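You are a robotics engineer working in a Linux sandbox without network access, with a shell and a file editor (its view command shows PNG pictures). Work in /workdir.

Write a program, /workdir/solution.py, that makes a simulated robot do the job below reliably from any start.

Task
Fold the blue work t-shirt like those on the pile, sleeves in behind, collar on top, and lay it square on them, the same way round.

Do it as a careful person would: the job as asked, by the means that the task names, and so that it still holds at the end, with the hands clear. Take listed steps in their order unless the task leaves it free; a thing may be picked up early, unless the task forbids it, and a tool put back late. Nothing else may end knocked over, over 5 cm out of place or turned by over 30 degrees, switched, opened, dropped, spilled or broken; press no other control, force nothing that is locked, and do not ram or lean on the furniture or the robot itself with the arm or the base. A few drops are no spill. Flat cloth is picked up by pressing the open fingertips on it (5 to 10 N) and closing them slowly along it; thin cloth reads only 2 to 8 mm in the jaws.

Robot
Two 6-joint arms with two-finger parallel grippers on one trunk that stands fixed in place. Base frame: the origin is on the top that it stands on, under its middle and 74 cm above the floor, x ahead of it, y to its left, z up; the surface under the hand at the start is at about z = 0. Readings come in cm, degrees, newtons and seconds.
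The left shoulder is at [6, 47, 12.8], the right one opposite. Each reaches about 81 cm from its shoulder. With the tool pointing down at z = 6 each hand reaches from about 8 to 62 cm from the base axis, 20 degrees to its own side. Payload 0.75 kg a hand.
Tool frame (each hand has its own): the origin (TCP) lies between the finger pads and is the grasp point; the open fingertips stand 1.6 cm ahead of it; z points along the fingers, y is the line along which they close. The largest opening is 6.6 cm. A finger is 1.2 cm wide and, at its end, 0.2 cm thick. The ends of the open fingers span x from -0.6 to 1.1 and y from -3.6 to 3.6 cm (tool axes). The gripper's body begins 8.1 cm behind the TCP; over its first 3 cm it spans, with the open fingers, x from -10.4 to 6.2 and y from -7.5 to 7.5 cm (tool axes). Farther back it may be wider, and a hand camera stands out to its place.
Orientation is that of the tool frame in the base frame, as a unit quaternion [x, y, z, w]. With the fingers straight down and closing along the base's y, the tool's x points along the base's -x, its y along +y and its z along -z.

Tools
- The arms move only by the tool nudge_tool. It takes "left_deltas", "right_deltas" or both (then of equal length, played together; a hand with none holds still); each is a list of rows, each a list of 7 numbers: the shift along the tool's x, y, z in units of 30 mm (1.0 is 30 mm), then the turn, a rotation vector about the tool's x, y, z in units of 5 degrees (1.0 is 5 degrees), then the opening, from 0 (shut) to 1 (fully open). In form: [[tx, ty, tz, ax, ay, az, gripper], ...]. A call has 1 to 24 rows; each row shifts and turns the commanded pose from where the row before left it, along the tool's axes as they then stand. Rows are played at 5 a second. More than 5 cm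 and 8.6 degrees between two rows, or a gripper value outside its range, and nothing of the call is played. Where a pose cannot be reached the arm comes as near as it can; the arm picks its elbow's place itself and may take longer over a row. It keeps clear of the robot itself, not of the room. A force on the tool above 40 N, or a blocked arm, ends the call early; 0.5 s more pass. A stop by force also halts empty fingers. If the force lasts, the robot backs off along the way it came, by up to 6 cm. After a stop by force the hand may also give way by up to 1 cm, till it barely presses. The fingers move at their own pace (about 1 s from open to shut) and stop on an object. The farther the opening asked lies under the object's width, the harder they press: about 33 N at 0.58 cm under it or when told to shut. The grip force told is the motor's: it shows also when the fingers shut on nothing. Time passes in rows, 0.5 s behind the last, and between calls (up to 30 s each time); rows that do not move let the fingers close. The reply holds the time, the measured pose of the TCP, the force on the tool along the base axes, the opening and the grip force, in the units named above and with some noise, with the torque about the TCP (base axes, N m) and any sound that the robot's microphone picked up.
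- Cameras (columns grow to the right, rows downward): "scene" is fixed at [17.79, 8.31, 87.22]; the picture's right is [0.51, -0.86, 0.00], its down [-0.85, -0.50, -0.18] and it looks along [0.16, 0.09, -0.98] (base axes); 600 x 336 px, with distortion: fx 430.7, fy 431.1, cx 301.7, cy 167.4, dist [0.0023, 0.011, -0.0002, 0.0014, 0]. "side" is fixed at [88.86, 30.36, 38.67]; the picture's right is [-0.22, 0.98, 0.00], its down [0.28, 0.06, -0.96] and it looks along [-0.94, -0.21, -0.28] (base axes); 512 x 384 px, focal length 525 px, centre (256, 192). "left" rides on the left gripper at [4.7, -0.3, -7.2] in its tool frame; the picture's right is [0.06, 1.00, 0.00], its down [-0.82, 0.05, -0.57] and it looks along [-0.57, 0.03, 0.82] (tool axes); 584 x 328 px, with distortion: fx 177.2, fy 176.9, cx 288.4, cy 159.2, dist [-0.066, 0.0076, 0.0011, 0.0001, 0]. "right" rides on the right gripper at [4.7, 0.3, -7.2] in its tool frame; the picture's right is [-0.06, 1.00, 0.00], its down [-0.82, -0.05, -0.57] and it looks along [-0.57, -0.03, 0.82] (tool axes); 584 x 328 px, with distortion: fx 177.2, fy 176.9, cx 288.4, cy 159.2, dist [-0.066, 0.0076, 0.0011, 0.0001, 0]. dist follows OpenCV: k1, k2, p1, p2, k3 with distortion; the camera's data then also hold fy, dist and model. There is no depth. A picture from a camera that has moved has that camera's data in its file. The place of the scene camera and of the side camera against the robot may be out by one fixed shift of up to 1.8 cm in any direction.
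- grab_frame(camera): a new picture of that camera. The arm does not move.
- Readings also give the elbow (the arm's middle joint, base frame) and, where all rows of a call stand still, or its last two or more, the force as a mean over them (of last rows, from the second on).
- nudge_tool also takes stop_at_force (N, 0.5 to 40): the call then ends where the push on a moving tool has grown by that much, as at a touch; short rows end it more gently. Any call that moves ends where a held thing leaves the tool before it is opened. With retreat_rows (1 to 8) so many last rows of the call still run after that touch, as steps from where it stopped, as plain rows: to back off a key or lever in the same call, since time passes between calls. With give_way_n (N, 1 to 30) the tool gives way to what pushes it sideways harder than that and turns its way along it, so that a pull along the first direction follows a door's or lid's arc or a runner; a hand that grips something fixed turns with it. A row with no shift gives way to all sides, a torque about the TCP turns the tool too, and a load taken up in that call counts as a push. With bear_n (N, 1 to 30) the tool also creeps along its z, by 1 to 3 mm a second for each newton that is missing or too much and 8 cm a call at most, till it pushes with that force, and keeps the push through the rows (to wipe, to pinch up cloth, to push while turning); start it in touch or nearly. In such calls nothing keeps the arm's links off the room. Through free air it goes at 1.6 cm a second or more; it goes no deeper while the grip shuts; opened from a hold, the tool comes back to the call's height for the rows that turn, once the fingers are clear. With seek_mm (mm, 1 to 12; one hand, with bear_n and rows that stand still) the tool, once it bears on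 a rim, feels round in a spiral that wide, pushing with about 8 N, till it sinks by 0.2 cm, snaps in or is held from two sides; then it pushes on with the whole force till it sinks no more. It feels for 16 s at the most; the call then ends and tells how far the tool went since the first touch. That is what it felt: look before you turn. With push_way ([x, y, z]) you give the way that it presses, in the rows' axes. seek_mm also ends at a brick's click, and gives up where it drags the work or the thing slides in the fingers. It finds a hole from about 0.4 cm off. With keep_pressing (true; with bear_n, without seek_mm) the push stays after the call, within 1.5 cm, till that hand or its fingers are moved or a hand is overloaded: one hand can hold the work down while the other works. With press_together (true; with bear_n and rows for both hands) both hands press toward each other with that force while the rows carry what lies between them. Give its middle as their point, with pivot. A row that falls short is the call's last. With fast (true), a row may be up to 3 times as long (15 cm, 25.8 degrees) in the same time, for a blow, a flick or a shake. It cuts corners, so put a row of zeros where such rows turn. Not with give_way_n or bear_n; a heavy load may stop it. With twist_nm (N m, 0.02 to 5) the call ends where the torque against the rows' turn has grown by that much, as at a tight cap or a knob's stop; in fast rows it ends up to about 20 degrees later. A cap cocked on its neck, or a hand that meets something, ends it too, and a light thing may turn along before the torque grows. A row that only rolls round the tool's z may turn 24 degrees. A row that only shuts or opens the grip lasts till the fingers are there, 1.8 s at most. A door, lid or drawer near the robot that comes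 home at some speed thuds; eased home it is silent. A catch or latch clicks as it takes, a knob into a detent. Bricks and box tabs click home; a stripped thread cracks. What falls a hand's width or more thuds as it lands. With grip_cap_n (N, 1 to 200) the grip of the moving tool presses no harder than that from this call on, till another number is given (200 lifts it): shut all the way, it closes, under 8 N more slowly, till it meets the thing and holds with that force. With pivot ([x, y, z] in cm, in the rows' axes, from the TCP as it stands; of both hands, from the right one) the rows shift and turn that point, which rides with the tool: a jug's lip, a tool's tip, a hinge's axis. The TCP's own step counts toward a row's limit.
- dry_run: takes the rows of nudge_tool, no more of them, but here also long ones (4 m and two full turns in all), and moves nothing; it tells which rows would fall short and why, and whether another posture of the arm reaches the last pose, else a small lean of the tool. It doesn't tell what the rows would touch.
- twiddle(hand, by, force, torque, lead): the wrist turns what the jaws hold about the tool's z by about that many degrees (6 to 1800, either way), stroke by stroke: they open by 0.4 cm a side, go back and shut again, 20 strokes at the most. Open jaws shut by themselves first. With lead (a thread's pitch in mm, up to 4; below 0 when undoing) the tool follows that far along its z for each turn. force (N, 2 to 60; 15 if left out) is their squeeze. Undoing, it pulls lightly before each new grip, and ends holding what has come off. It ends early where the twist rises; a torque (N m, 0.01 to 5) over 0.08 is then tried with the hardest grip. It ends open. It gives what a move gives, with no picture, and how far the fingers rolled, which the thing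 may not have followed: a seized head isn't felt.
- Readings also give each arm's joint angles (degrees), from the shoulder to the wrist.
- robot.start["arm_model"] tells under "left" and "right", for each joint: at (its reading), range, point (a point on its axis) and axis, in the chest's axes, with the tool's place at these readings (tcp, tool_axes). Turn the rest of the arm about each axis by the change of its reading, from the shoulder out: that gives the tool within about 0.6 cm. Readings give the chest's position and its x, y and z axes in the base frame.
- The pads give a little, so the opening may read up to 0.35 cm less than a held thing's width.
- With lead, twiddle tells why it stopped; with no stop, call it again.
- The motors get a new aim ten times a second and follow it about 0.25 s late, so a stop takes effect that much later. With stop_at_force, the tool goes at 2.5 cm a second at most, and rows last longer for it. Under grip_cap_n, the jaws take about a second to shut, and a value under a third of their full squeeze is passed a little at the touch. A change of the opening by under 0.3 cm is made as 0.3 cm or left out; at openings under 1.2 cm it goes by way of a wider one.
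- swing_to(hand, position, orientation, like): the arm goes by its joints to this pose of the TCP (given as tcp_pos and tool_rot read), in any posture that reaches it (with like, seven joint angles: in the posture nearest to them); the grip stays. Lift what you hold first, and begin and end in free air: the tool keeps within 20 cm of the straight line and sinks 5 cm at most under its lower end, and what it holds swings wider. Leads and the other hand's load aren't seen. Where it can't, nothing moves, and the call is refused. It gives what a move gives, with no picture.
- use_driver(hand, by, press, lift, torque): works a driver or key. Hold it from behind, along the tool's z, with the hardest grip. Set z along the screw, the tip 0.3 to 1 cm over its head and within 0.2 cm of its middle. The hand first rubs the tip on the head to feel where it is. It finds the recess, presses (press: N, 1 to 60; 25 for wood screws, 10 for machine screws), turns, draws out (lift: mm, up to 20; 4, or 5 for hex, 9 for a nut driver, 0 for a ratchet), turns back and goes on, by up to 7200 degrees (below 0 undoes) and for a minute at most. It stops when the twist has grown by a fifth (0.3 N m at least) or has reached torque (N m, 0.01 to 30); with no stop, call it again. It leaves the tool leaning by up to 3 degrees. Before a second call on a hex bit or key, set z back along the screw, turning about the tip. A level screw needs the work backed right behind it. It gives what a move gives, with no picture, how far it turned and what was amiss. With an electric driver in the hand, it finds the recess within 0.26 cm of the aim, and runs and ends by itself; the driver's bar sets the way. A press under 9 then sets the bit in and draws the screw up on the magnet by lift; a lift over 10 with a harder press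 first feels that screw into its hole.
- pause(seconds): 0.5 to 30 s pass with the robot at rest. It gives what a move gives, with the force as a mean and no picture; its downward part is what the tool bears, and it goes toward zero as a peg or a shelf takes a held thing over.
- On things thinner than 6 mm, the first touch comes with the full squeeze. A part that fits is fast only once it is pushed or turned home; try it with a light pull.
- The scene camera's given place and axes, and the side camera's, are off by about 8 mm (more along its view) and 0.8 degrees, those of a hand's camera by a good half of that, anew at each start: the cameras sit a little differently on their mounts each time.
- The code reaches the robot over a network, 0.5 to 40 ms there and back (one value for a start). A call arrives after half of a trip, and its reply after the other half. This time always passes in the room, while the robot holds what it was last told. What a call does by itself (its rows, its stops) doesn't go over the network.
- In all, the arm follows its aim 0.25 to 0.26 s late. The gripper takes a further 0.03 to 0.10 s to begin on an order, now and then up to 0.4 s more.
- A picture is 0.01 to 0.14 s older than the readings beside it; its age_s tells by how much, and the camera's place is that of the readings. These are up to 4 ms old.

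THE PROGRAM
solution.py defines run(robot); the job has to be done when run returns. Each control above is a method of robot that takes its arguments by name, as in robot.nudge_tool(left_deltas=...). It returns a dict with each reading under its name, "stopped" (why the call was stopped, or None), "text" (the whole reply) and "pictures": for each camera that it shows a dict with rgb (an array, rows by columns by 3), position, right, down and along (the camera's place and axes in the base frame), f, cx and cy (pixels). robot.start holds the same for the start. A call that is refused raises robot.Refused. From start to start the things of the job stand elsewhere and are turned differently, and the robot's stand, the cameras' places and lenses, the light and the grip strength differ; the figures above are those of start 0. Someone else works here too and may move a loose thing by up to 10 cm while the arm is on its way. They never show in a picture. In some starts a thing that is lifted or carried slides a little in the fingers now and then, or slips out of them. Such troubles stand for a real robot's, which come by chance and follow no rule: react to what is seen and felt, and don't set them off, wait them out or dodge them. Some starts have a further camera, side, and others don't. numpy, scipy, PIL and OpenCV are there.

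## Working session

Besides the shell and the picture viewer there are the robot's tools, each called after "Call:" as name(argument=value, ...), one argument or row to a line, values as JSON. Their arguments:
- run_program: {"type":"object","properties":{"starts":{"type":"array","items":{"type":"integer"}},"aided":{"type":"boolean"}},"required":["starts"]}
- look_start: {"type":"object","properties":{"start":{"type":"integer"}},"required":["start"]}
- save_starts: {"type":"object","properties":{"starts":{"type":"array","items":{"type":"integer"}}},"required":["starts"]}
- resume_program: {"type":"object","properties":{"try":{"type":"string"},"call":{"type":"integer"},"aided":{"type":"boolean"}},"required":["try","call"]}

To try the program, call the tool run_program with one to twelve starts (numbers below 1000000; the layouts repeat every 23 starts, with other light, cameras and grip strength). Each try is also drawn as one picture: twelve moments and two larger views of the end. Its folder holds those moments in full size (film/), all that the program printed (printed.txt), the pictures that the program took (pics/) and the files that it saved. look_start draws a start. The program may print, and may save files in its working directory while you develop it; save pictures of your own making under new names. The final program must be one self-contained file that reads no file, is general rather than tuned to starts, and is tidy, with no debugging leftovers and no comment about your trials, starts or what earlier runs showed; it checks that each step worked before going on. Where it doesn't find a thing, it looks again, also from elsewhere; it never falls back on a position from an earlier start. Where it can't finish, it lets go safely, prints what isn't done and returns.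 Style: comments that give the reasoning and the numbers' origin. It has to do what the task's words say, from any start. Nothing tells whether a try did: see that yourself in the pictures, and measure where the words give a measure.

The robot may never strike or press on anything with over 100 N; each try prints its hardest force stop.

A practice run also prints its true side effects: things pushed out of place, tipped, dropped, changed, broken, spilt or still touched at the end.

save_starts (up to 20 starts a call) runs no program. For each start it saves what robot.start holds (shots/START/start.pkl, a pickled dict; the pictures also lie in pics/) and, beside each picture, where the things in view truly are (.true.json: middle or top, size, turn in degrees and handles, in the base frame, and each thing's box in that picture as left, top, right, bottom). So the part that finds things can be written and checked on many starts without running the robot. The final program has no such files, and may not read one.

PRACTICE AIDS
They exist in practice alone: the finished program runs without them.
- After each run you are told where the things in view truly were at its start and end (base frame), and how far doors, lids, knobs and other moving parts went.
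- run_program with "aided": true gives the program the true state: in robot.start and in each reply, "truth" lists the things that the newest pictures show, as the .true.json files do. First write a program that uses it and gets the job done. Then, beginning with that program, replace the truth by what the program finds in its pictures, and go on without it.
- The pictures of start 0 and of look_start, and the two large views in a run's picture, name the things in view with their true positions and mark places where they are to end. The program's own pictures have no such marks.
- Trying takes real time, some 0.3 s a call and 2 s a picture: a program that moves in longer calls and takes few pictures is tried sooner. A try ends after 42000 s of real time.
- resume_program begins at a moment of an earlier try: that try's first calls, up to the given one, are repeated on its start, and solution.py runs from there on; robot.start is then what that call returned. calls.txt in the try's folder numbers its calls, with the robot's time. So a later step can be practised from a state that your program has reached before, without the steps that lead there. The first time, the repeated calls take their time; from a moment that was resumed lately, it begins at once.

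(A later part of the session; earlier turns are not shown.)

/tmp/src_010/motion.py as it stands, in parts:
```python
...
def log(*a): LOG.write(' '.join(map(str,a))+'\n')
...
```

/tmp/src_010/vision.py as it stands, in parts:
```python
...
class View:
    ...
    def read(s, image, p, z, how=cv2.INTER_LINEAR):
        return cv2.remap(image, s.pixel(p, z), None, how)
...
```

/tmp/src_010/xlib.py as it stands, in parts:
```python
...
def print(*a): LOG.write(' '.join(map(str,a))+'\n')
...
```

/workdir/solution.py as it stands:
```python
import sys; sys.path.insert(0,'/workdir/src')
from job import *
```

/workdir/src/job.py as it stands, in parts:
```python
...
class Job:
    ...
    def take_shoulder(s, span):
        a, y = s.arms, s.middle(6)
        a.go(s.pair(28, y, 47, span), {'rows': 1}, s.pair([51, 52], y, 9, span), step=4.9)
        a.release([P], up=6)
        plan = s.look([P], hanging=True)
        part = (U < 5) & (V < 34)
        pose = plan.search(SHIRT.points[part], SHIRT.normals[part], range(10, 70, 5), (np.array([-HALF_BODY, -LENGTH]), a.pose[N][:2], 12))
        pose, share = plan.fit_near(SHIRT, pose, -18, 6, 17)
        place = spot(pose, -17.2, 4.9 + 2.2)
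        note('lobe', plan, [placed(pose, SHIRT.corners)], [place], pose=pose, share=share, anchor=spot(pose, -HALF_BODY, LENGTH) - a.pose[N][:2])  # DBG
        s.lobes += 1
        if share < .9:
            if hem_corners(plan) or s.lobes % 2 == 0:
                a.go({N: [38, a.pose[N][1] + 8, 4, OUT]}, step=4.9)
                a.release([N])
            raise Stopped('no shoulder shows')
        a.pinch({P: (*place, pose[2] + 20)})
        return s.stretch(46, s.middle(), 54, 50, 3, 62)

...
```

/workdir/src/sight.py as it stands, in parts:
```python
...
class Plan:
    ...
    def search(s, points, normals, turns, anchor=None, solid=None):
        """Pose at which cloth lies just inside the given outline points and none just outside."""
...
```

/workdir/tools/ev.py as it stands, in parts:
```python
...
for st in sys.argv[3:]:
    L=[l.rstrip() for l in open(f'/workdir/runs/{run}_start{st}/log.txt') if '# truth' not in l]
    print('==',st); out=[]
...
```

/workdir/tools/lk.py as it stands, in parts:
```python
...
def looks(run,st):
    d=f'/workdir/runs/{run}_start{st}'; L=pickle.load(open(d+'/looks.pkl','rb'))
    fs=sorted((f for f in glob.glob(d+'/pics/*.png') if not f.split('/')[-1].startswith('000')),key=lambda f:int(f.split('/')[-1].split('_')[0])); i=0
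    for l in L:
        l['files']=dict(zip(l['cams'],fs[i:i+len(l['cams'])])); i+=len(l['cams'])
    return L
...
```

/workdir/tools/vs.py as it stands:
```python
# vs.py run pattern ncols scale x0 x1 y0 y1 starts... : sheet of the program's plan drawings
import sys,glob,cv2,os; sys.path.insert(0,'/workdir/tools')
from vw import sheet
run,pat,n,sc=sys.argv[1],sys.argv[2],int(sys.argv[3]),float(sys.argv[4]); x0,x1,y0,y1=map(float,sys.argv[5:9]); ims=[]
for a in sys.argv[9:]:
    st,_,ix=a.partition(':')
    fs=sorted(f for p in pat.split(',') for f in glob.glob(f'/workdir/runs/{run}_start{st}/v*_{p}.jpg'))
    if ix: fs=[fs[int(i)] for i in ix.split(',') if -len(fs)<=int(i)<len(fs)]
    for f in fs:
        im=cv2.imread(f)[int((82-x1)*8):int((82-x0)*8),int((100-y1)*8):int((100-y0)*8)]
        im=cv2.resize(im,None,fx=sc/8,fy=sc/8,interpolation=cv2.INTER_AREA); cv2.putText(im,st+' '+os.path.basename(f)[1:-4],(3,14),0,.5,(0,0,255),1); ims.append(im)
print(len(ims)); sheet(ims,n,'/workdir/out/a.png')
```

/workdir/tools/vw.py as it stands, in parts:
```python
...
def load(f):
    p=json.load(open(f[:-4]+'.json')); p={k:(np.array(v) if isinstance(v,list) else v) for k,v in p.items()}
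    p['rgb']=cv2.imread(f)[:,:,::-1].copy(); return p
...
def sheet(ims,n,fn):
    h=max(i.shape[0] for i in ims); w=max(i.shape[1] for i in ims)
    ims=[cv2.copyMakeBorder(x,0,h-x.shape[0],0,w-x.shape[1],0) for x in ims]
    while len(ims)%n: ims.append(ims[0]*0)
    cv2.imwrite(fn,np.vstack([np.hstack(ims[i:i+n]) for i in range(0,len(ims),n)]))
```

Call:
run_program(
  starts=[0,1,2,3,4,5,7,9,10,14,16,19],
  aided=true,
)

```text
start 0: the program ran to its end; ended at 143 s after 94 calls; force stops 2, the hardest at 52 N; side effects: none; picture: runs/011_start0/film.png
truly, at the start (base frame, cm): blue work t-shirt middle [41.1, 7.0, 4.4], its own corners (two of the hem, then the upper outer ends) [[38.7, 0.5, 0.1], [48.7, 18.9, 0.8], [49.0, 8.7, 0.1], [46.2, 5.9, 0.1]], the middle of its top edge [50.9, 9.6, 0.1], 14% lying open; folded blue t-shirt middle [36.8, 60.7, 4.9], turned 93.0 degrees; folded blue t-shirt middle [35.8, 59.5, 2.9], turned 94.0 degrees; folded blue t-shirt middle [36.2, 60.4, 0.9], turned 92.0 degrees
truly, at the end (base frame, cm): blue work t-shirt middle [43.0, -1.6, 1.1], its own corners (two of the hem, then the upper outer ends) [[34.7, 17.8, 0.2], [37.7, -26.6, 0.2], [57.6, -32.4, 0.8], [40.3, 19.9, 2.7]], the middle of its top edge [45.0, -0.9, 2.5], 42% lying open; folded blue t-shirt middle [36.8, 60.7, 4.9], turned 93.0 degrees; folded blue t-shirt middle [35.8, 59.5, 2.9], turned 94.0 degrees; folded blue t-shirt middle [36.2, 60.4, 0.9], turned 92.0 degrees

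start 1: the program ran to its end; ended at 119 s after 79 calls; force stops 0; side effects: tee pile was pushed out of place; work tee is still touched; picture: runs/011_start1/film.png
truly, at the start (base frame, cm): blue work t-shirt middle [34.8, -17.4, 4.4], its own corners (two of the hem, then the upper outer ends) [[36.8, -24.1, 0.1], [34.0, -3.2, 0.8], [40.3, -11.4, 0.1], [39.7, -15.3, 0.1]], the middle of its top edge [41.3, -9.6, 0.1], 14% lying open; folded blue t-shirt middle [33.1, 23.7, 4.9], turned 82.0 degrees; folded blue t-shirt middle [31.9, 23.9, 2.9], turned 84.0 degrees; folded blue t-shirt middle [32.6, 24.4, 0.9], turned 81.0 degrees
truly, at the end (base frame, cm): blue work t-shirt middle [47.0, -4.5, 1.6], its own corners (two of the hem, then the upper outer ends) [[34.1, 8.4, 0.2], [49.1, 29.8, 6.6], [33.1, -0.6, 0.1], [43.9, -33.3, 1.6]], the middle of its top edge [46.4, -31.3, 0.2], 34% lying open; folded blue t-shirt middle [39.0, 53.9, 4.9], turned 88.0 degrees; folded blue t-shirt middle [37.1, 53.5, 2.9], turned 89.0 degrees; folded blue t-shirt middle [37.7, 54.3, 0.9], turned 87.0 degrees

start 2: the program ran to its end; ended at 173 s after 101 calls; force stops 1, the hardest at 44 N; side effects: tee pile was pushed out of place; work tee is still touched; picture: runs/011_start2/film.png
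truly, at the start (base frame, cm): blue work t-shirt middle [21.3, 22.8, 4.4], its own corners (two of the hem, then the upper outer ends) [[23.9, 29.3, 0.1], [13.4, 11.1, 0.9], [13.3, 21.4, 0.1], [16.2, 24.1, 0.1]], the middle of its top edge [11.5, 20.5, 0.1], 14% lying open; folded blue t-shirt middle [30.1, -15.1, 4.9], turned -106.0 degrees; folded blue t-shirt middle [31.2, -14.7, 2.9], turned -105.0 degrees; folded blue t-shirt middle [30.5, -14.8, 0.9], turned -108.0 degrees
truly, at the end (base frame, cm): blue work t-shirt middle [46.9, 1.5, 1.4], its own corners (two of the hem, then the upper outer ends) [[30.1, 16.4, 0.2], [49.6, 44.8, 7.1], [33.8, 3.9, 0.1], [46.6, -28.5, 0.8]], the middle of its top edge [47.2, -24.0, 0.9], 38% lying open; folded blue t-shirt middle [39.2, -53.5, 4.9], turned -89.0 degrees; folded blue t-shirt middle [39.9, -52.6, 2.9], turned -88.0 degrees; folded blue t-shirt middle [39.6, -53.4, 0.9], turned -91.0 degrees

start 3: the program ran to its end; ended at 126 s after 70 calls; force stops 0; side effects: tee pile was pushed out of place; work tee is still touched; picture: runs/011_start3/film.png
truly, at the start (base frame, cm): blue work t-shirt middle [23.5, 16.2, 4.4], its own corners (two of the hem, then the upper outer ends) [[25.0, 23.0, 0.1], [17.5, 3.4, 0.9], [15.8, 13.5, 0.1], [18.2, 16.6, 0.1]], the middle of its top edge [14.2, 12.4, 0.1], 14% lying open; folded blue t-shirt middle [31.0, -23.1, 4.9], turned -101.0 degrees; folded blue t-shirt middle [32.1, -23.2, 2.9], turned -100.0 degrees; folded blue t-shirt middle [31.4, -23.4, 0.9], turned -102.0 degrees
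truly, at the end (base frame, cm): blue work t-shirt middle [44.7, 18.5, 1.9], its own corners (two of the hem, then the upper outer ends) [[53.8, -18.4, 0.9], [30.5, 1.4, 1.0], [42.5, 43.2, 0.1], [37.3, 11.7, 0.1]], the middle of its top edge [50.2, 32.9, 0.1], 29% lying open; folded blue t-shirt middle [39.2, -53.5, 4.9], turned -87.0 degrees; folded blue t-shirt middle [39.3, -52.6, 2.9], turned -88.0 degrees; folded blue t-shirt middle [38.8, -53.5, 0.9], turned -91.0 degrees
Not done

start 4: the program ran to its end; ended at 152 s after 90 calls; force stops 2, the hardest at 44 N; side effects: work tee is still touched; picture: runs/011_start4/film.png
truly, at the start (base frame, cm): blue work t-shirt middle [40.3, 4.9, 4.4], its own corners (two of the hem, then the upper outer ends) [[41.0, -2.0, 0.1], [41.9, 18.9, 0.8], [46.7, 9.9, 0.1], [45.4, 6.1, 0.1]], the middle of its top edge [48.0, 11.4, 0.1], 14% lying open; folded blue t-shirt middle [37.0, 54.0, 4.9], turned 95.0 degrees; folded blue t-shirt middle [36.0, 52.6, 2.9], turned 96.0 degrees
truly, at the end (base frame, cm): blue work t-shirt middle [46.1, -6.3, 1.8], its own corners (two of the hem, then the upper outer ends) [[46.2, 1.2, 0.6], [52.7, 33.6, 5.7], [30.8, 1.2, 0.3], [45.9, -36.5, 0.1]], the middle of its top edge [43.6, -27.8, 0.3], 41% lying open; folded blue t-shirt middle [36.0, 52.6, 2.9], turned 96.0 degrees; folded blue t-shirt middle [37.0, 54.0, 4.9], turned 95.0 degrees; folded blue t-shirt middle [36.5, 53.6, 0.9], turned 93.0 degrees

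start 5: the program ran to its end; ended at 111 s after 77 calls; force stops 0; side effects: tee pile was pushed out of place; work tee is still touched; picture: runs/011_start5/film.png
truly, at the start (base frame, cm): blue work t-shirt middle [39.6, -20.9, 4.4], its own corners (two of the hem, then the upper outer ends) [[37.7, -27.6, 0.1], [46.3, -8.4, 0.8], [47.4, -18.6, 0.1], [44.8, -21.6, 0.1]], the middle of its top edge [49.1, -17.6, 0.1], 14% lying open; folded blue t-shirt middle [31.1, 20.2, 4.9], turned 78.0 degrees; folded blue t-shirt middle [30.0, 20.1, 2.9], turned 79.0 degrees; folded blue t-shirt middle [30.7, 20.3, 0.9], turned 76.0 degrees
truly, at the end (base frame, cm): blue work t-shirt middle [48.4, -8.4, 1.7], its own corners (two of the hem, then the upper outer ends) [[50.2, 33.8, 8.4], [33.5, 10.9, 0.2], [36.9, -35.5, 0.2], [44.9, -18.5, 1.9]], the middle of its top edge [51.9, -33.7, 0.2], 39% lying open; folded blue t-shirt middle [40.5, 54.0, 4.9], turned 84.0 degrees; folded blue t-shirt middle [38.7, 54.1, 2.9], turned 85.0 degrees; folded blue t-shirt middle [39.3, 54.8, 0.9], turned 83.0 degrees

start 7: the program ran to its end; ended at 165 s after 101 calls; force stops 2, the hardest at 47 N; side effects: tee pile was pushed out of place; work tee is still touched; picture: runs/011_start7/film.png
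truly, at the start (base frame, cm): blue work t-shirt middle [35.7, -14.6, 4.4], its own corners (two of the hem, then the upper outer ends) [[37.1, -21.4, 0.1], [35.9, -0.4, 0.8], [41.6, -9.0, 0.1], [40.7, -12.8, 0.1]], the middle of its top edge [42.7, -7.3, 0.1], 14% lying open; folded blue t-shirt middle [35.5, 34.5, 4.9], turned 102.0 degrees; folded blue t-shirt middle [34.7, 33.7, 2.9], turned 103.0 degrees; folded blue t-shirt middle [35.1, 34.1, 0.9], turned 100.0 degrees
truly, at the end (base frame, cm): blue work t-shirt middle [45.7, -14.2, 1.7], its own corners (two of the hem, then the upper outer ends) [[34.1, 14.2, 0.2], [48.1, 20.1, 0.2], [51.2, -16.4, 2.0], [25.7, -30.3, 1.0]], the middle of its top edge [51.5, -40.6, 3.1], 43% lying open; folded blue t-shirt middle [39.0, 53.3, 4.9], turned 88.0 degrees; folded blue t-shirt middle [37.4, 52.8, 2.9], turned 90.0 degrees; folded blue t-shirt middle [37.7, 53.5, 0.9], turned 88.0 degrees

start 9: the program ran to its end; ended at 177 s after 110 calls; force stops 0; side effects: tee pile was pushed out of place; work tee is still touched; picture: runs/011_start9/film.png
truly, at the start (base frame, cm): blue work t-shirt middle [36.6, -12.4, 4.4], its own corners (two of the hem, then the upper outer ends) [[37.0, -19.4, 0.1], [39.0, 1.5, 0.8], [43.3, -7.8, 0.1], [41.8, -11.5, 0.1]], the middle of its top edge [44.7, -6.3, 0.1], 14% lying open; folded blue t-shirt middle [30.0, 20.6, 4.9], turned 73.0 degrees; folded blue t-shirt middle [28.9, 20.1, 2.9], turned 74.0 degrees; folded blue t-shirt middle [29.7, 20.3, 0.9], turned 72.0 degrees
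truly, at the end (base frame, cm): blue work t-shirt middle [31.7, -7.2, 0.4], its own corners (two of the hem, then the upper outer ends) [[48.8, 26.6, 0.4], [13.1, 27.8, 0.2], [23.2, -25.3, 0.1], [62.3, -22.7, -2.6]], the middle of its top edge [28.6, -36.0, 0.3], 82% lying open; folded blue t-shirt middle [37.1, 54.4, 2.9], turned 94.0 degrees; folded blue t-shirt middle [37.5, 55.3, 0.9], turned 91.0 degrees; folded blue t-shirt middle [38.7, 55.6, 4.9], turned 93.0 degrees

start 10: the program ran to its end; ended at 127 s after 79 calls; force stops 0; side effects: tee pile was pushed out of place; work tee is still touched; picture: runs/011_start10/film.png
truly, at the start (base frame, cm): blue work t-shirt middle [39.1, -16.7, 4.4], its own corners (two of the hem, then the upper outer ends) [[37.4, -23.5, 0.1], [45.5, -4.1, 0.9], [46.9, -14.3, 0.1], [44.3, -17.3, 0.1]], the middle of its top edge [48.6, -13.3, 0.1], 14% lying open; folded blue t-shirt middle [35.8, 28.4, 4.9], turned 88.0 degrees; folded blue t-shirt middle [34.5, 27.9, 2.9], turned 89.0 degrees; folded blue t-shirt middle [35.2, 28.8, 0.9], turned 86.0 degrees
truly, at the end (base frame, cm): blue work t-shirt middle [47.7, -7.9, 1.6], its own corners (two of the hem, then the upper outer ends) [[46.0, 11.7, 0.2], [52.7, 31.4, 8.3], [32.7, -8.5, 0.2], [38.5, -34.6, 0.7]], the middle of its top edge [53.8, -31.6, 0.8], 40% lying open; folded blue t-shirt middle [38.5, 54.1, 4.9], turned 91.0 degrees; folded blue t-shirt middle [36.7, 53.1, 2.9], turned 92.0 degrees; folded blue t-shirt middle [37.1, 54.0, 0.9], turned 89.0 degrees

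start 14: the program ran to its end; ended at 35 s after 23 calls; force stops 6, the hardest at 41 N; side effects: tee pile was pushed out of place; picture: runs/011_start14/film.png
truly, at the start (base frame, cm): blue work t-shirt middle [22.0, 23.3, 4.4], its own corners (two of the hem, then the upper outer ends) [[22.9, 30.2, 0.1], [17.1, 10.1, 0.8], [14.6, 20.0, 0.1], [16.7, 23.3, 0.1]], the middle of its top edge [13.0, 18.7, 0.1], 14% lying open; folded blue t-shirt middle [28.6, -18.3, 4.9], turned -93.0 degrees; folded blue t-shirt middle [29.8, -18.0, 2.9], turned -92.0 degrees; folded blue t-shirt middle [29.2, -18.9, 0.9], turned -95.0 degrees
truly, at the end (base frame, cm): blue work t-shirt middle [22.0, 23.3, 4.4], its own corners (two of the hem, then the upper outer ends) [[22.9, 30.2, 0.1], [17.1, 10.1, 0.8], [14.6, 20.0, 0.1], [16.7, 23.3, 0.1]], the middle of its top edge [13.0, 18.7, 0.1], 14% lying open; folded blue t-shirt middle [38.9, -41.9, 1.0], turned -127.0 degrees; folded blue t-shirt middle [39.5, -42.8, 2.9], turned -124.0 degrees; folded blue t-shirt middle [39.8, -46.0, 5.1], turned -125.0 degrees
Not done

start 16: the program ran to its end; ended at 123 s after 74 calls; force stops 0; side effects: work tee is still touched; picture: runs/011_start16/film.png
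truly, at the start (base frame, cm): blue work t-shirt middle [35.9, 14.9, 4.4], its own corners (two of the hem, then the upper outer ends) [[36.8, 7.9, 0.1], [37.2, 28.9, 0.8], [42.2, 20.0, 0.1], [41.0, 16.2, 0.1]], the middle of its top edge [43.4, 21.6, 0.1], 14% lying open; folded blue t-shirt middle [36.4, 63.4, 4.9], turned 89.0 degrees; folded blue t-shirt middle [35.3, 62.7, 2.9], turned 91.0 degrees
truly, at the end (base frame, cm): blue work t-shirt middle [46.8, -7.5, 1.9], its own corners (two of the hem, then the upper outer ends) [[37.9, 1.0, 1.3], [47.8, 23.1, 0.2], [29.0, 11.7, 0.1], [50.2, -43.9, 5.9]], the middle of its top edge [41.6, -22.9, 0.2], 36% lying open; folded blue t-shirt middle [36.4, 63.4, 4.9], turned 89.0 degrees; folded blue t-shirt middle [35.3, 62.7, 2.9], turned 91.0 degrees; folded blue t-shirt middle [35.7, 63.7, 0.9], turned 88.0 degrees

start 19: the program ran to its end; ended at 177 s after 108 calls; force stops 2, the hardest at 45 N; side effects: tee pile was pushed out of place; work tee is still touched; picture: runs/011_start19/film.png
truly, at the start (base frame, cm): blue work t-shirt middle [23.8, 19.5, 4.4], its own corners (two of the hem, then the upper outer ends) [[27.2, 25.6, 0.1], [14.3, 9.0, 0.8], [15.7, 19.2, 0.1], [18.9, 21.5, 0.1]], the middle of its top edge [13.8, 18.6, 0.1], 14% lying open; folded blue t-shirt middle [27.6, -17.6, 4.9], turned -92.0 degrees; folded blue t-shirt middle [28.9, -17.0, 2.9], turned -91.0 degrees; folded blue t-shirt middle [28.3, -18.0, 0.9], turned -93.0 degrees
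truly, at the end (base frame, cm): blue work t-shirt middle [45.8, 7.3, 1.9], its own corners (two of the hem, then the upper outer ends) [[32.5, 23.1, 0.9], [51.2, 44.0, 6.0], [36.6, 11.5, 0.1], [46.0, -23.5, 1.0]], the middle of its top edge [44.9, -16.3, 0.2], 36% lying open; folded blue t-shirt middle [40.4, -53.5, 4.9], turned -86.0 degrees; folded blue t-shirt middle [40.7, -52.4, 2.9], turned -85.0 degrees; folded blue t-shirt middle [40.2, -53.2, 0.9], turned -88.0 degrees
```

```bash
cd /workdir; cat > tools/sm.py <<'E'
# sm.py run starts... : one line per start
import sys,re,glob
run=sys.argv[1]; sts=sys.argv[2:] or sorted((d.split('start')[1] for d in glob.glob(f'/workdir/runs/{run}_start*')),key=int)
for st in sts:
    out=[]
    for l in open(f'/workdir/runs/{run}_start{st}/log.txt'):
        if m:=re.match(r'  # span (\S+)',l): out.append('s%.0f'%float(m[1]))
        elif m:=re.match(r"  # (\d+) lobe.*'share': ([\d.]+)",l): out.append(f'lobe{m[2]}')
        elif m:=re.match(r"  # (\d+) laid.*'shares': (\[.*?\]), 'yellow': (\d+)",l): out.append(f'LAID{m[2].replace(" ","")}y{m[3]}')
        elif m:=re.match(r'  # (\d+) (heap|tail|turn|tuck|strip|packet|done)',l): out.append(m[2])
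        elif l.startswith('STOP'):
            l=re.sub(r'stopped in row \d+ \((\w)\w+ hand\): ',r'\1:',l[8:].strip()); out.append('!'+l.replace('the held thing left the tool','slip').replace('no shoulder shows','')[:24].split(';')[0])
    print(st,' '.join(out))
E
python tools/sm.py 011; python tools/vs.py 011 lobe 8 2.4 8 62 -50 45 0 1 2 3 4 5 7 9 10 16 19
```

```text
0 heap tail s70 lobe0.95 s56 LAID[0.88,0.93]y11 tuck !r:the force on the tool  tail !r:the force on the tool  tail s76 lobe0.03 ! heap tail s70 lobe0.86 ! !dev cap fold
1 heap tail s75 lobe0.82 ! tail s74 lobe0.71 ! heap tail s74 lobe0.89 ! !dev cap fold
2 heap tail s74 lobe0.96 s56 LAID[0.88,0.96]y12 tuck !r:the force on the tool  tail !r:slip tail s75 lobe0.82 ! heap tail s75 lobe0.76 ! !dev cap fold
3 heap tail !the pinch is empty tail !the pinch is empty tail !the pinch is empty tail !the pinch is empty tail !the pinch is empty tail s61 lobe0.74 !
4 heap tail s75 lobe0.98 s59 LAID[0.98,0.98]y12 tuck !r:the force on the tool  tail !r:the force on the tool  tail s76 lobe0.02 ! heap tail s75 lobe0.77 ! !dev cap fold
5 heap tail s74 lobe0.43 ! tail s65 lobe0.83 ! heap tail s74 lobe0.3 ! !dev cap fold
7 heap tail s76 lobe0.98 s59 LAID[0.98,0.96]y13 tuck !r:the force on the tool  tail !r:the force on the tool  tail s74 lobe0.34 ! heap tail s68 lobe0.62 ! !dev cap fold
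9 heap tail s75 lobe0.94 !r:slip tail s76 lobe0.68 ! heap tail !r:slip tail s76 lobe0.93 s61 LAID[1.0,0.95]y11 tuck !l:slip !dev cap fold
10 heap tail s74 lobe0.89 ! tail s74 lobe0.81 ! heap tail s74 lobe0.53 ! !dev cap fold
14 !r:the force on the tool  !r:the force on the tool  !r:the force on the tool  !r:the force on the tool  !r:the force on the tool  !r:the force on the tool 
16 heap tail s75 lobe0.74 ! tail !the pinch is empty tail s74 lobe0.85 ! heap tail s74 lobe0.31 ! !dev cap fold
19 heap tail s74 lobe0.96 s57 LAID[0.98,0.95]y12 tuck !r:the force on the tool  tail !r:the force on the tool  tail !l:slip tail s74 lobe0.84 ! heap tail s74 lobe0.48 ! !dev cap fold
31
```

View /workdir/out/a.png

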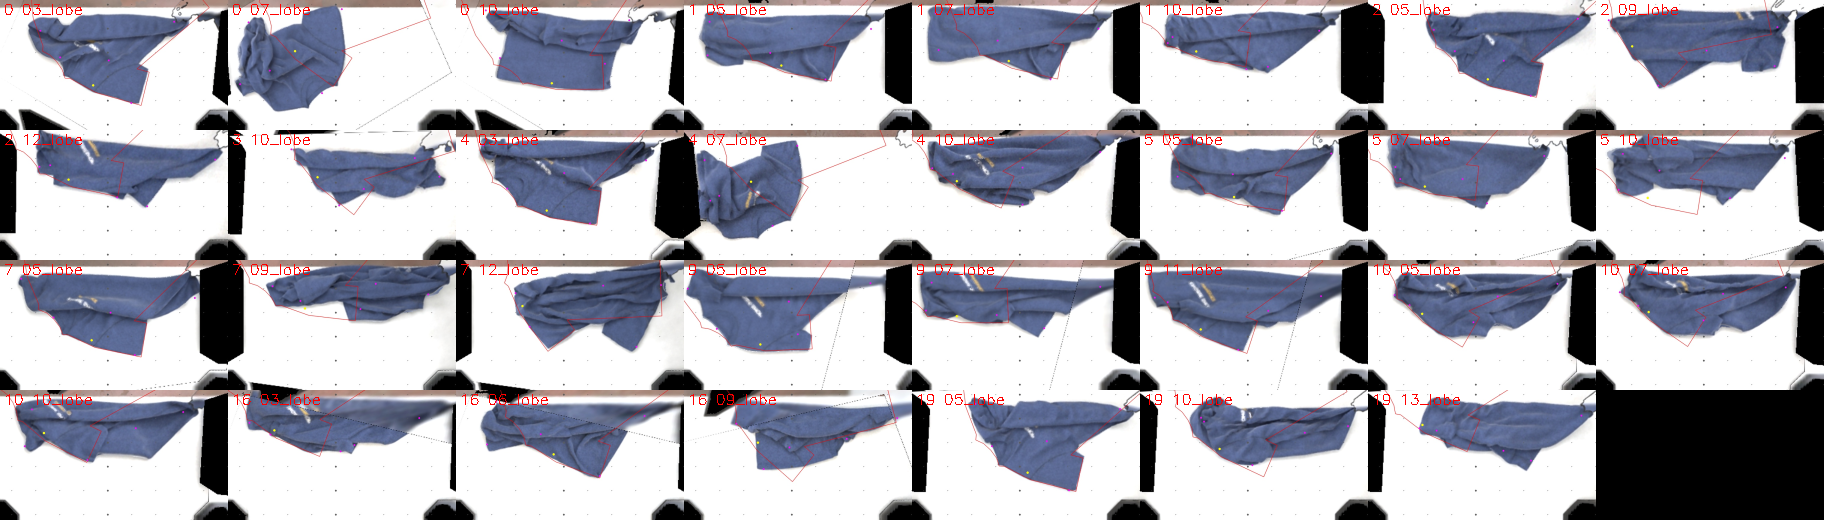

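```bash
cd /workdir; for s in 0 4 7 19 9; do echo == $s $(grep '^t=' runs/011_start$s/log.txt | tail -1 | cut -d' ' -f1,2); grep -v truth runs/011_start$s/log.txt | grep -m1 -B1 -A3 " tuck " | sed -e 's/ w=[0-9]*//; s/, /,/g; s/the commanded pose.*//' | cut -c1-290; done; grep -v truth runs/011_start14/log.txt | sed -e 's/ w=[0-9]*//; s/, /,/g; s/the commanded pose.*//' | cut -c1-200 | sed -n 3,12p; grep -v truth runs/011_start14/log.txt | tail -4 | cut -c1-200;  python tools/vs.py 011 tuck 3 4 0 70 -50 50 0 2 4 7 9 19
```

```text
== 0 t=142.8 w=1921
  # 4 laid {'pose': [30.03,32.9,-6.0],'turns': [-1.01,-5.96],'length': 64.24,'shares': [0.88,0.93],'yellow': 11.88,'ink': [1.1,-17.75],'near': [-20.2,-19.7,-20.5,-20.7,-20.4],'far': [23.9,23.8,23.3]} area 2828 dots []
  # 4 tuck {} area 2828 dots [[18.3,31.6],[13.0,-28.6]]
t=55.1 n=15 P[18.3,31.6,1.0,-96.0] t0 e[0.2,-0.6,0.9] F[-1.0,1.0,2.0] o2.7 N[13.0,-28.6,1.0,84.0] t0 e[0.7,0.5,0.7] F[-1.0,0.0,2.0] o2.68
    >> ['stopped in row 10 (right hand): the force on the tool passed its limit at 40 N (the readings are from after the stop); 
STOPPED stopped in row 10 (right hand): the force on the tool passed its limit at 40 N (the readings are from after the stop); 
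== 4 t=152.4 w=2048
  # 4 laid {'pose': [28.67,37.01,-0.3],'turns': [0.2,2.32],'length': 67.15,'shares': [0.98,0.98],'yellow': 12.62,'ink': [0.23,-19.25],'near': [-18.8,-19.7,-21.5,-22.8,-23.7],'far': [23.6,23.3,23.1]} area 2991 dots []
  # 4 tuck {} area 2991 dots [[17.1,32.9],[17.8,-28.7]]
t=65.3 n=15 P[17.1,32.9,1.0,-90.3] t0 e[0.2,-0.6,0.9] F[-1.0,-0.0,3.0] o2.64 N[17.8,-28.7,1.0,89.7] t0 e[0.3,0.5,0.8] F[1.0,1.0,0.0] o2.51
    >> ['stopped in row 10 (right hand): the force on the tool passed its limit at 44 N (the readings are from after the stop); 
STOPPED stopped in row 10 (right hand): the force on the tool passed its limit at 44 N (the readings are from after the stop); 
== 7 t=165.0 w=2203
  # 6 laid {'pose': [28.76,36.9,0.62],'turns': [1.8,3.17],'length': 67.11,'shares': [0.98,0.96],'yellow': 13.06,'ink': [0.31,-19.2],'near': [-19.3,-20.2,-21.8,-23.7,-24.7],'far': [23.8,23.6,23.2]} area 3034 dots []
  # 6 tuck {} area 3034 dots [[17.3,32.4],[19.0,-29.0]]
t=75.2 n=15 P[17.3,32.4,1.0,-89.4] t0 e[0.2,-0.6,0.9] F[1.0,-4.0,0.0] o2.68 N[19.0,-29.0,1.0,90.6] t0 e[0.2,0.6,0.9] F[-4.0,-3.0,2.0] o2.68
    >> ['stopped in row 10 (right hand): the force on the tool passed its limit at 47 N (the readings are from after the stop); 
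STOPPED stopped in row 10 (right hand): the force on the tool passed its limit at 47 N (the readings are from after the stop); 
== 19 t=177.2 w=2244
  # 6 laid {'pose': [29.06,33.39,-3.83],'turns': [0.95,-5.14],'length': 65.86,'shares': [0.98,0.95],'yellow': 12.81,'ink': [1.54,-18.66],'near': [-18.8,-18.4,-19.0,-20.3,-21.2],'far': [24.7,24.3,23.6]} area 2917 dots []
  # 6 tuck {} area 2917 dots [[17.3,29.5],[14.3,-30.1]]
t=85.7 n=15 P[17.3,29.5,1.0,-93.8] t0 e[0.4,-0.6,0.9] F[-3.0,2.0,2.0] o1.81 N[14.3,-30.1,1.0,86.2] t0 e[0.3,0.8,0.8] F[1.0,4.0,-0.0] o2.65
    >> ['stopped in row 10 (right hand): the force on the tool passed its limit at 42 N (the readings are from after the stop); 
STOPPED stopped in row 10 (right hand): the force on the tool passed its limit at 42 N (the readings are from after the stop); 
== 9 t=177.0 w=2411
  # 12 laid {'pose': [28.98,37.63,1.38],'turns': [2.82,3.82],'length': 65.53,'shares': [1.0,0.95],'yellow': 11.94,'ink': [-0.23,-17.84],'near': [-19.5,-19.6,-20.5,-21.6,-22.9],'far': [22.4,22.8,23.4]} area 2868 dots []
  # 12 tuck {} area 2868 dots [[17.6,33.6],[20.0,-26.3]]
t=174.8 n=15 P[17.6,33.6,1.0,-88.6] t0 e[0.8,-0.5,0.8] F[1.0,-1.0,4.0] o0.85 N[20.0,-26.3,1.0,91.4] t0 e[0.8,0.9,0.8] F[-2.0,-2.0,2.0] o0.79
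    >> ['stopped in row 12 (left hand): the held thing left the tool; 
STOPPED stopped in row 12 (left hand): the held thing left the tool; 
  # table [nan,4.9,nan,64.6] pile [28.1,-18.0,-93.3] 1.0
t=5.4 n=8 P[6.2,17.8,2.3,3.3] t0 e[0.2,0.0,0.0] F[-0.0,-1.0,4.0] o6.59
t=7.3 n=7 P[18.7,19.7,2.3,0.0] t0 e[0.0,0.3,-0.2] F[-5.0,8.0,-0.0] o6.59
t=9.6 n=9 P[30.0,50.0,40.0,-90.0] t4 e[-0.3,-0.2,-0.2] F[-5.0,0.0,-10.0] o6.59
  # pile [37.9,20.4,-85.1] wanted [37.3,18.6,-90.0] 1.0
t=12.3 n=8 P[38.0,2.1,2.3,-85.1] t0 e[0.1,-0.0,0.3] F[1.0,-2.0,3.0] o6.59
t=14.7 n=15 P[35.8,37.6,2.3,-90.0] t0 e[1.9,-19.5,1.4] F[-8.0,6.0,-1.0] o6.59
    >> ['stopped in row 10 (right hand): the force on the tool passed its limit at 41 N (the readings are from after the stop); 
STOPPED stopped in row 10 (right hand): the force on the tool passed its limit at 41 N (the readings are from after the stop); 
t=16.2 n=5 P[38.0,2.1,2.3,-85.1] t0 e[0.0,-0.3,0.5] F[1.0,-2.0,3.0] o6.59
t=32.5 w=36 n=5 P[38.0, 2.1, 2.3, -85.1] t0 e[-0.0, -0.5, 0.2] F[0.0, -1.0, 4.0] o6.59
t=35.2 w=39 n=15 P[35.8, 37.6, 2.3, -90.0] t0 e[1.9, -16.1, 1.6] F[-8.0, 7.0, -0.0] o6.59
    >> ['stopped in row 11 (right hand): the force on the tool passed its limit at 40 N (the readings are from after the stop); the commanded pose is now the measured one']
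STOPPED stopped in row 11 (right hand): the force on the tool passed its limit at 40 N (the readings are from after the stop); the commanded pose is now the measured one
6
```

View /workdir/out/a.png

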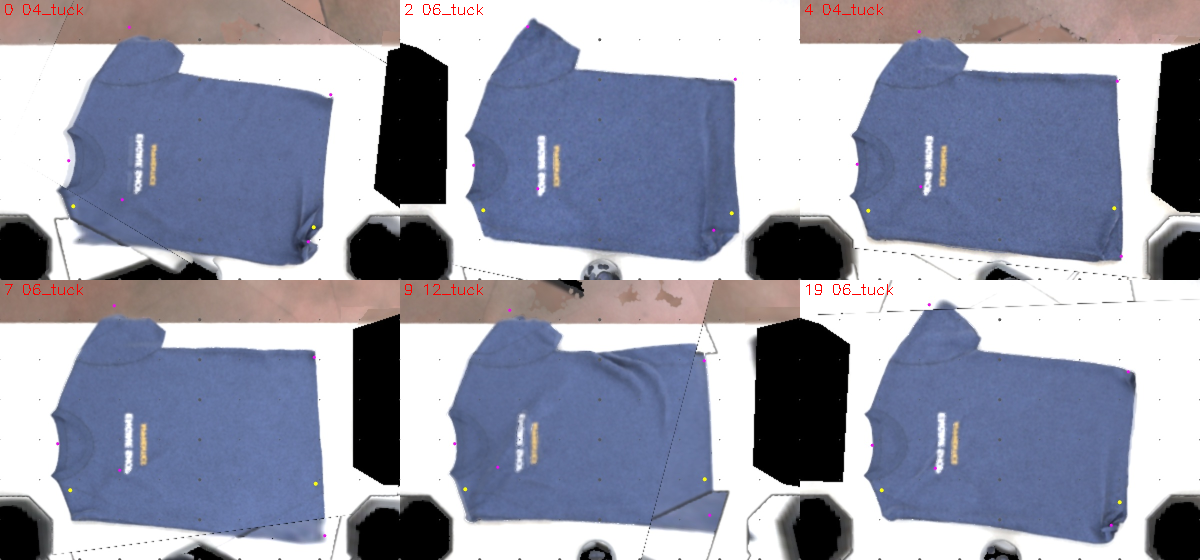

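```bash
cd /workdir; grep -n "bear_n\|stop_at_force" src/motion.py src/xlib.py | cut -c1-220; grep -l bear_n runs/00*/solution.py | head; python - <<'E'
import re,glob,numpy as np
R=[]
for f in glob.glob('runs/01[01]_start*/log.txt'):
    L=open(f).read().split('\n')
    for i,l in enumerate(L):
        if not l.startswith('t=') or '>>' in L[i+1]: continue
        for m in re.finditer(r'([PN])(\[.*?\]) t(\d+) e(\[.*?\]) F(\[.*?\]) o([\d.]+)',l):
            p,e,F=eval(m[2]),eval(m[4]),eval(m[5])
            if .8<p[2]<1.25 and float(m[6])<1: R.append((np.hypot(p[0]-6,abs(p[1]-47*(1 if m[1]=='P' else -1))),int(m[3]),p[2]+e[2],F[2],float(m[6])))
R=np.array(R)
for a in range(15,75,5):
    r=R[(R[:,0]>=a)&(R[:,0]<a+5)]
    if len(r): print(a,len(r),'tilt %.0f'%r[:,1].mean(),'z',np.percentile(r[:,2],[0,50,100]).round(1),'F',np.percentile(r[:,3],[0,50,100]),'open',np.percentile(r[:,4],[0,50,100]))
E
python - <<'E'
import sys; sys.path[:0]=['/workdir/tools','/workdir/src']
import cv2,glob
from vw import sheet
fs=sorted(glob.glob('/workdir/runs/011_start14/film/*.png'))
ims=[cv2.resize(cv2.imread(fs[i]),(420,236)) for i in (3,4,5,11)]
sheet(ims,4,'/workdir/out/a.png')
E
```

```text
runs/004_start12/solution.py
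runs/004_start13/solution.py
runs/004_start17/solution.py
runs/004_start20/solution.py
15 1 tilt 0 z [1.7 1.7 1.7] F [29. 29. 29.] open [0.79 0.79 0.79]
20 2 tilt 0 z [1.7 1.8 1.8] F [19. 20. 21.] open [0.43  0.485 0.54 ]
25 2 tilt 0 z [1.8 1.8 1.9] F [17.  18.5 20. ] open [0.28 0.3  0.32]
30 2 tilt 0 z [1.8 1.9 2. ] F [18. 19. 20.] open [0.34 0.35 0.36]
35 24 tilt 0 z [1.7 1.8 2. ] F [ 6. 14. 21.] open [0.   0.37 0.87]
40 9 tilt 0 z [1.8 2.  2.2] F [10. 13. 18.] open [0.2  0.4  0.79]
45 17 tilt 0 z [1.6 1.9 2.2] F [ 6.  9. 17.] open [0.   0.4  0.86]
50 16 tilt 0 z [1.6 1.9 2.3] F [ 7. 11. 15.] open [0.22 0.34 0.88]
55 26 tilt 0 z [1.5 1.9 2.5] F [ 2.  10.5 20. ] open [0.    0.325 0.83 ]
60 14 tilt 9 z [1.5 2.  2.4] F [ 4.  10.5 17. ] open [0.   0.33 0.84]
65 6 tilt 24 z [1.9 2.2 2.4] F [ 6.  9. 13.] open [0.19  0.305 0.34 ]
70 2 tilt 44 z [1.1 1.5 1.8] F [5. 7. 9.] open [0.32 0.33 0.34]
```

View /workdir/out/a.png

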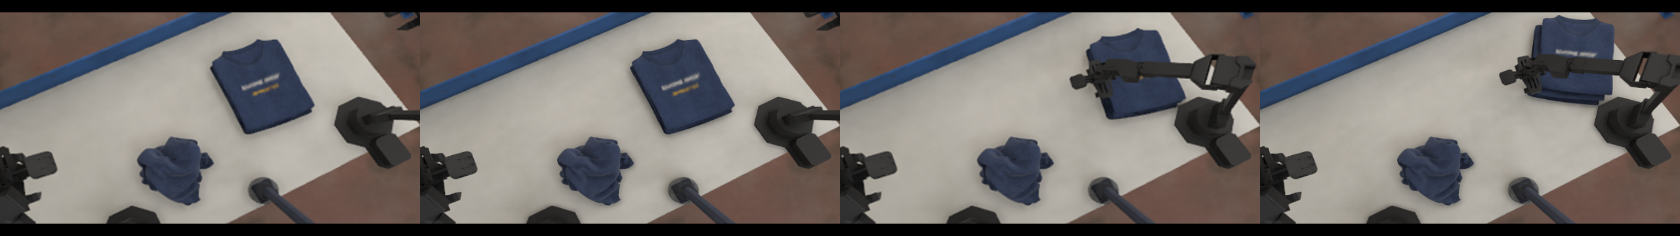

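```bash
cd /workdir; python - <<'E'
import sys; sys.path[:0]=['/workdir/tools','/workdir/src']
import cv2,glob,numpy as np
from vw import *
fs=sorted(glob.glob('/workdir/runs/011_start14/film/*.png')); print([f[-10:] for f in fs])
p=load('/workdir/runs/011_start14/pics/000_scene.png') if glob.glob('/workdir/runs/011_start14/pics/000_scene.png') else load('/workdir/shots/14/pics/000_scene.png')
print(cv2.imread(fs[0]).shape,p['rgb'].shape)
ims=[]
for i in (4,5,7,11):
    im=cv2.imread(fs[i]); H,W=im.shape[:2]
    ims.append(cv2.resize(im[:int(.75*H),int(.5*W):],(400,340),interpolation=cv2.INTER_CUBIC))
sheet([np.clip(i*1.4,0,255).astype(np.uint8) for i in ims],4,'/workdir/out/a.png')
E
grep -n "bear_n" runs/004_start12/solution.py | cut -c1-200; grep -i -m6 "bear\|creep\|pushes" runs/004_start12/log.txt runs/004_start12/printed.txt | cut -c1-330
```

```text
['/00_0s.png', '/01_3s.png', '/02_3s.png', '03_10s.png', '04_10s.png', '05_15s.png', '06_15s.png', '07_20s.png', '08_27s.png', '09_33s.png', '10_33s.png', '11_35s.png']
(400, 640, 3) (336, 600, 3)
10:    a.go({h:[*p,1.2],'n':2},bear_n=6)
11:    a.grip(0,[h],n=2,bear_n=6)
runs/004_start12/printed.txt:t=2.7 wall=10/14 n=2 {'bear_n': 6} stop=None
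runs/004_start12/printed.txt:t=9.7 wall=71/86 n=2 {'bear_n': 6} stop=Nonegrep: runs/004_start12/log.txt: No such file or directory
```

View /workdir/out/a.png

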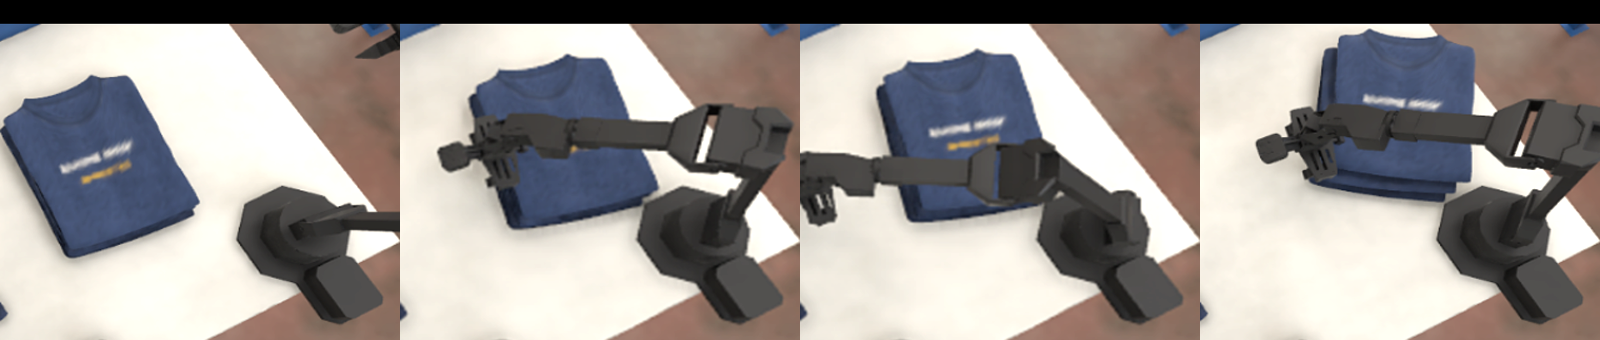

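```bash
cd /workdir; python - <<'E'
import sys,pickle,re,numpy as np
names=['H0','H1','S0','S1','nk']
for st in [0,1,2,3,4,5,7,9,10,16,19]:
    L=pickle.load(open(f'runs/011_start{st}/looks.pkl','rb')); txt=open(f'runs/011_start{st}/log.txt').read()
    for k,l in enumerate(L):
        if l['tag'] not in('tail','lobe') or 'tee' not in l['truth']: continue
        t=l['truth']['tee']; K=np.array(t['own_corners']+[t['neck']])*[1,l['side'],1]
        line=re.search(rf'  # {k} {l["tag"]} .*',txt)[0]
        if l['tag']=='tail':
            dot=np.array(eval(line.split('dots ')[1])[0]); d=np.linalg.norm(K[:,:2]-dot,axis=1); hd=np.linalg.norm(K-l['pose']['N'][:3],axis=1)
            prev=f"{st:2} held {names[hd.argmin()]}({hd.min():.0f}) tail@{np.round(dot).astype(int).tolist()} "+' '.join(f'{names[i]}{d[i]:.0f}' for i in np.argsort(d)[:3])
            if st==3: print(prev)
        else:
            print(prev,'->',re.search(r"'share': ([\d.]+)",line)[1],' '.join(f'{n}{q[0]:.0f},{q[1]:.0f}' for n,q in zip(names,K)))
E
python tools/vs.py 011 tail 8 3.6 5 50 -45 10 0:0 2:0 4:0 7:0 19:0 9:0,3 3:0 1:0,1 5:0,1 10:0,1 16:0,1
```

```text
 0 held H1(4) tail@[18, -19] S15 nk15 S016 -> 0.95 H037,-0 H153,-28 S019,-10 S149,28 nk38,20
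 0 held nk(50) tail@[8, 26] H12 H039 S047 -> 0.03 H027,40 H153,36 S032,27 S158,-2 nk23,6
 0 held S1(4) tail@[33, -8] H13 S04 H014 -> 0.86 H035,-17 H138,27 S058,32 S153,-27 nk45,1
 1 held H1(2) tail@[25, -8] nk7 S19 S021 -> 0.82 H029,-14 H150,-33 S040,9 S139,35 nk53,34
 1 held H1(3) tail@[21, -8] nk3 S112 S015 -> 0.71 H029,-13 H150,-33 S045,9 S141,34 nk56,35
 1 held H1(5) tail@[27, -8] S18 nk14 S029 -> 0.89 H034,-8 H149,-30 S033,1 S144,33 nk46,31
 2 held H1(2) tail@[22, -14] S13 nk12 H022 -> 0.96 H037,-12 H154,-42 S022,-23 S149,18 nk41,9
 2 held nk(8) tail@[33, -15] H12 H03 nk24 -> 0.82 H054,40 H126,19 S034,-30 S141,-1 nk51,-31
 2 held H1(2) tail@[31, 1] nk13 S113 S022 -> 0.76 H030,-16 H150,-45 S034,-4 S147,28 nk47,24
 3 held nk(17) tail@[24, -33] H04 S110 H111
 3 held nk(17) tail@[28, -31] H03 S112 H113
 3 held nk(17) tail@[33, -46] H04 S09 S111
 3 held nk(17) tail@[38, -30] H05 nk8 S015
 3 held nk(17) tail@[27, -45] H04 S18 S013
 3 held nk(17) tail@[31, -22] H04 H116 nk17
 3 held nk(17) tail@[31, -22] H04 H116 nk17 -> 0.74 H054,18 H130,-1 S042,-43 S137,-12 nk50,-33
 4 held H1(5) tail@[28, -10] S11 nk17 S022 -> 0.98 H044,-0 H149,-34 S023,-11 S156,34 nk37,24
 4 held nk(49) tail@[8, 28] H13 H040 S050 -> 0.02 H032,34 H149,36 S034,30 S155,-2 nk22,8
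 4 held H1(2) tail@[22, -7] nk4 S111 S025 -> 0.77 H046,-1 H153,-34 S031,-1 S146,36 nk44,28
 5 held H1(5) tail@[25, -9] nk3 S16 S023 -> 0.43 H028,-14 H152,-35 S043,6 S142,29 nk59,23
 5 held H1(4) tail@[24, -7] nk10 S117 S027 -> 0.83 H031,-5 H151,-28 S041,6 S142,32 nk46,34
 5 held H0(2) tail@[27, -9] nk7 S014 S115 -> 0.3 H050,-34 H134,-11 S037,36 S145,18 nk52,34
 7 held H1(7) tail@[29, -14] S13 nk8 S011 -> 0.98 H040,-1 H146,-36 S022,-11 S154,36 nk38,23
 7 held nk(12) tail@[30, -11] H00 H111 S020 -> 0.34 H051,26 H145,15 S052,-17 S142,-10 nk48,-39
 7 held nk(5) tail@[30, -22] H04 H19 S018 -> 0.62 H034,14 H148,20 S051,-16 S126,-30 nk52,-41
 9 held H1(3) tail@[32, -2] S13 S013 nk14 -> 0.94 H045,1 H152,-33 S031,-3 S150,43 nk33,31
 9 held H1(2) tail@[21, -2] nk4 S122 S024 -> 0.68 H033,-10 H151,-34 S039,10 S141,39 nk52,37
 9 held H1(7) tail@[29, -3] nk8 S113 S024 -> 0.93 H041,-8 H147,-31 S024,4 S146,39 nk44,33
10 held H1(5) tail@[20, -9] nk7 S116 S031 -> 0.89 H047,-9 H152,-34 S036,1 S147,34 nk43,28
10 held H1(5) tail@[24, -4] nk9 S111 S027 -> 0.81 H048,-8 H150,-34 S037,0 S148,35 nk43,27
10 held H1(1) tail@[29, -6] nk8 S112 S025 -> 0.53 H046,-12 H153,-31 S033,8 S138,35 nk54,32
16 held H1(4) tail@[33, -9] S13 nk14 S023 -> 0.74 H039,-8 H150,-35 S036,-2 S148,36 nk43,27
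16 held H1(5) tail@[27, -11] S13 nk3 S024 -> 0.85 H026,-15 H151,-34 S043,10 S139,32 nk57,28
16 held S1(3) tail@[28, -8] H18 S014 H026 -> 0.31 H038,1 H148,23 S029,12 S150,-44 nk42,-23
19 held H1(3) tail@[20, -12] S13 nk18 H021 -> 0.96 H041,-11 H154,-42 S020,-21 S156,18 nk38,12
19 held H1(7) tail@[25, -8] nk9 S113 S020 -> 0.84 H044,-24 H147,-42 S031,-2 S150,20 nk49,18
19 held H1(2) tail@[23, -12] S12 S011 nk16 -> 0.48 H032,-23 H151,-44 S037,-12 S146,24 nk45,16
16
```

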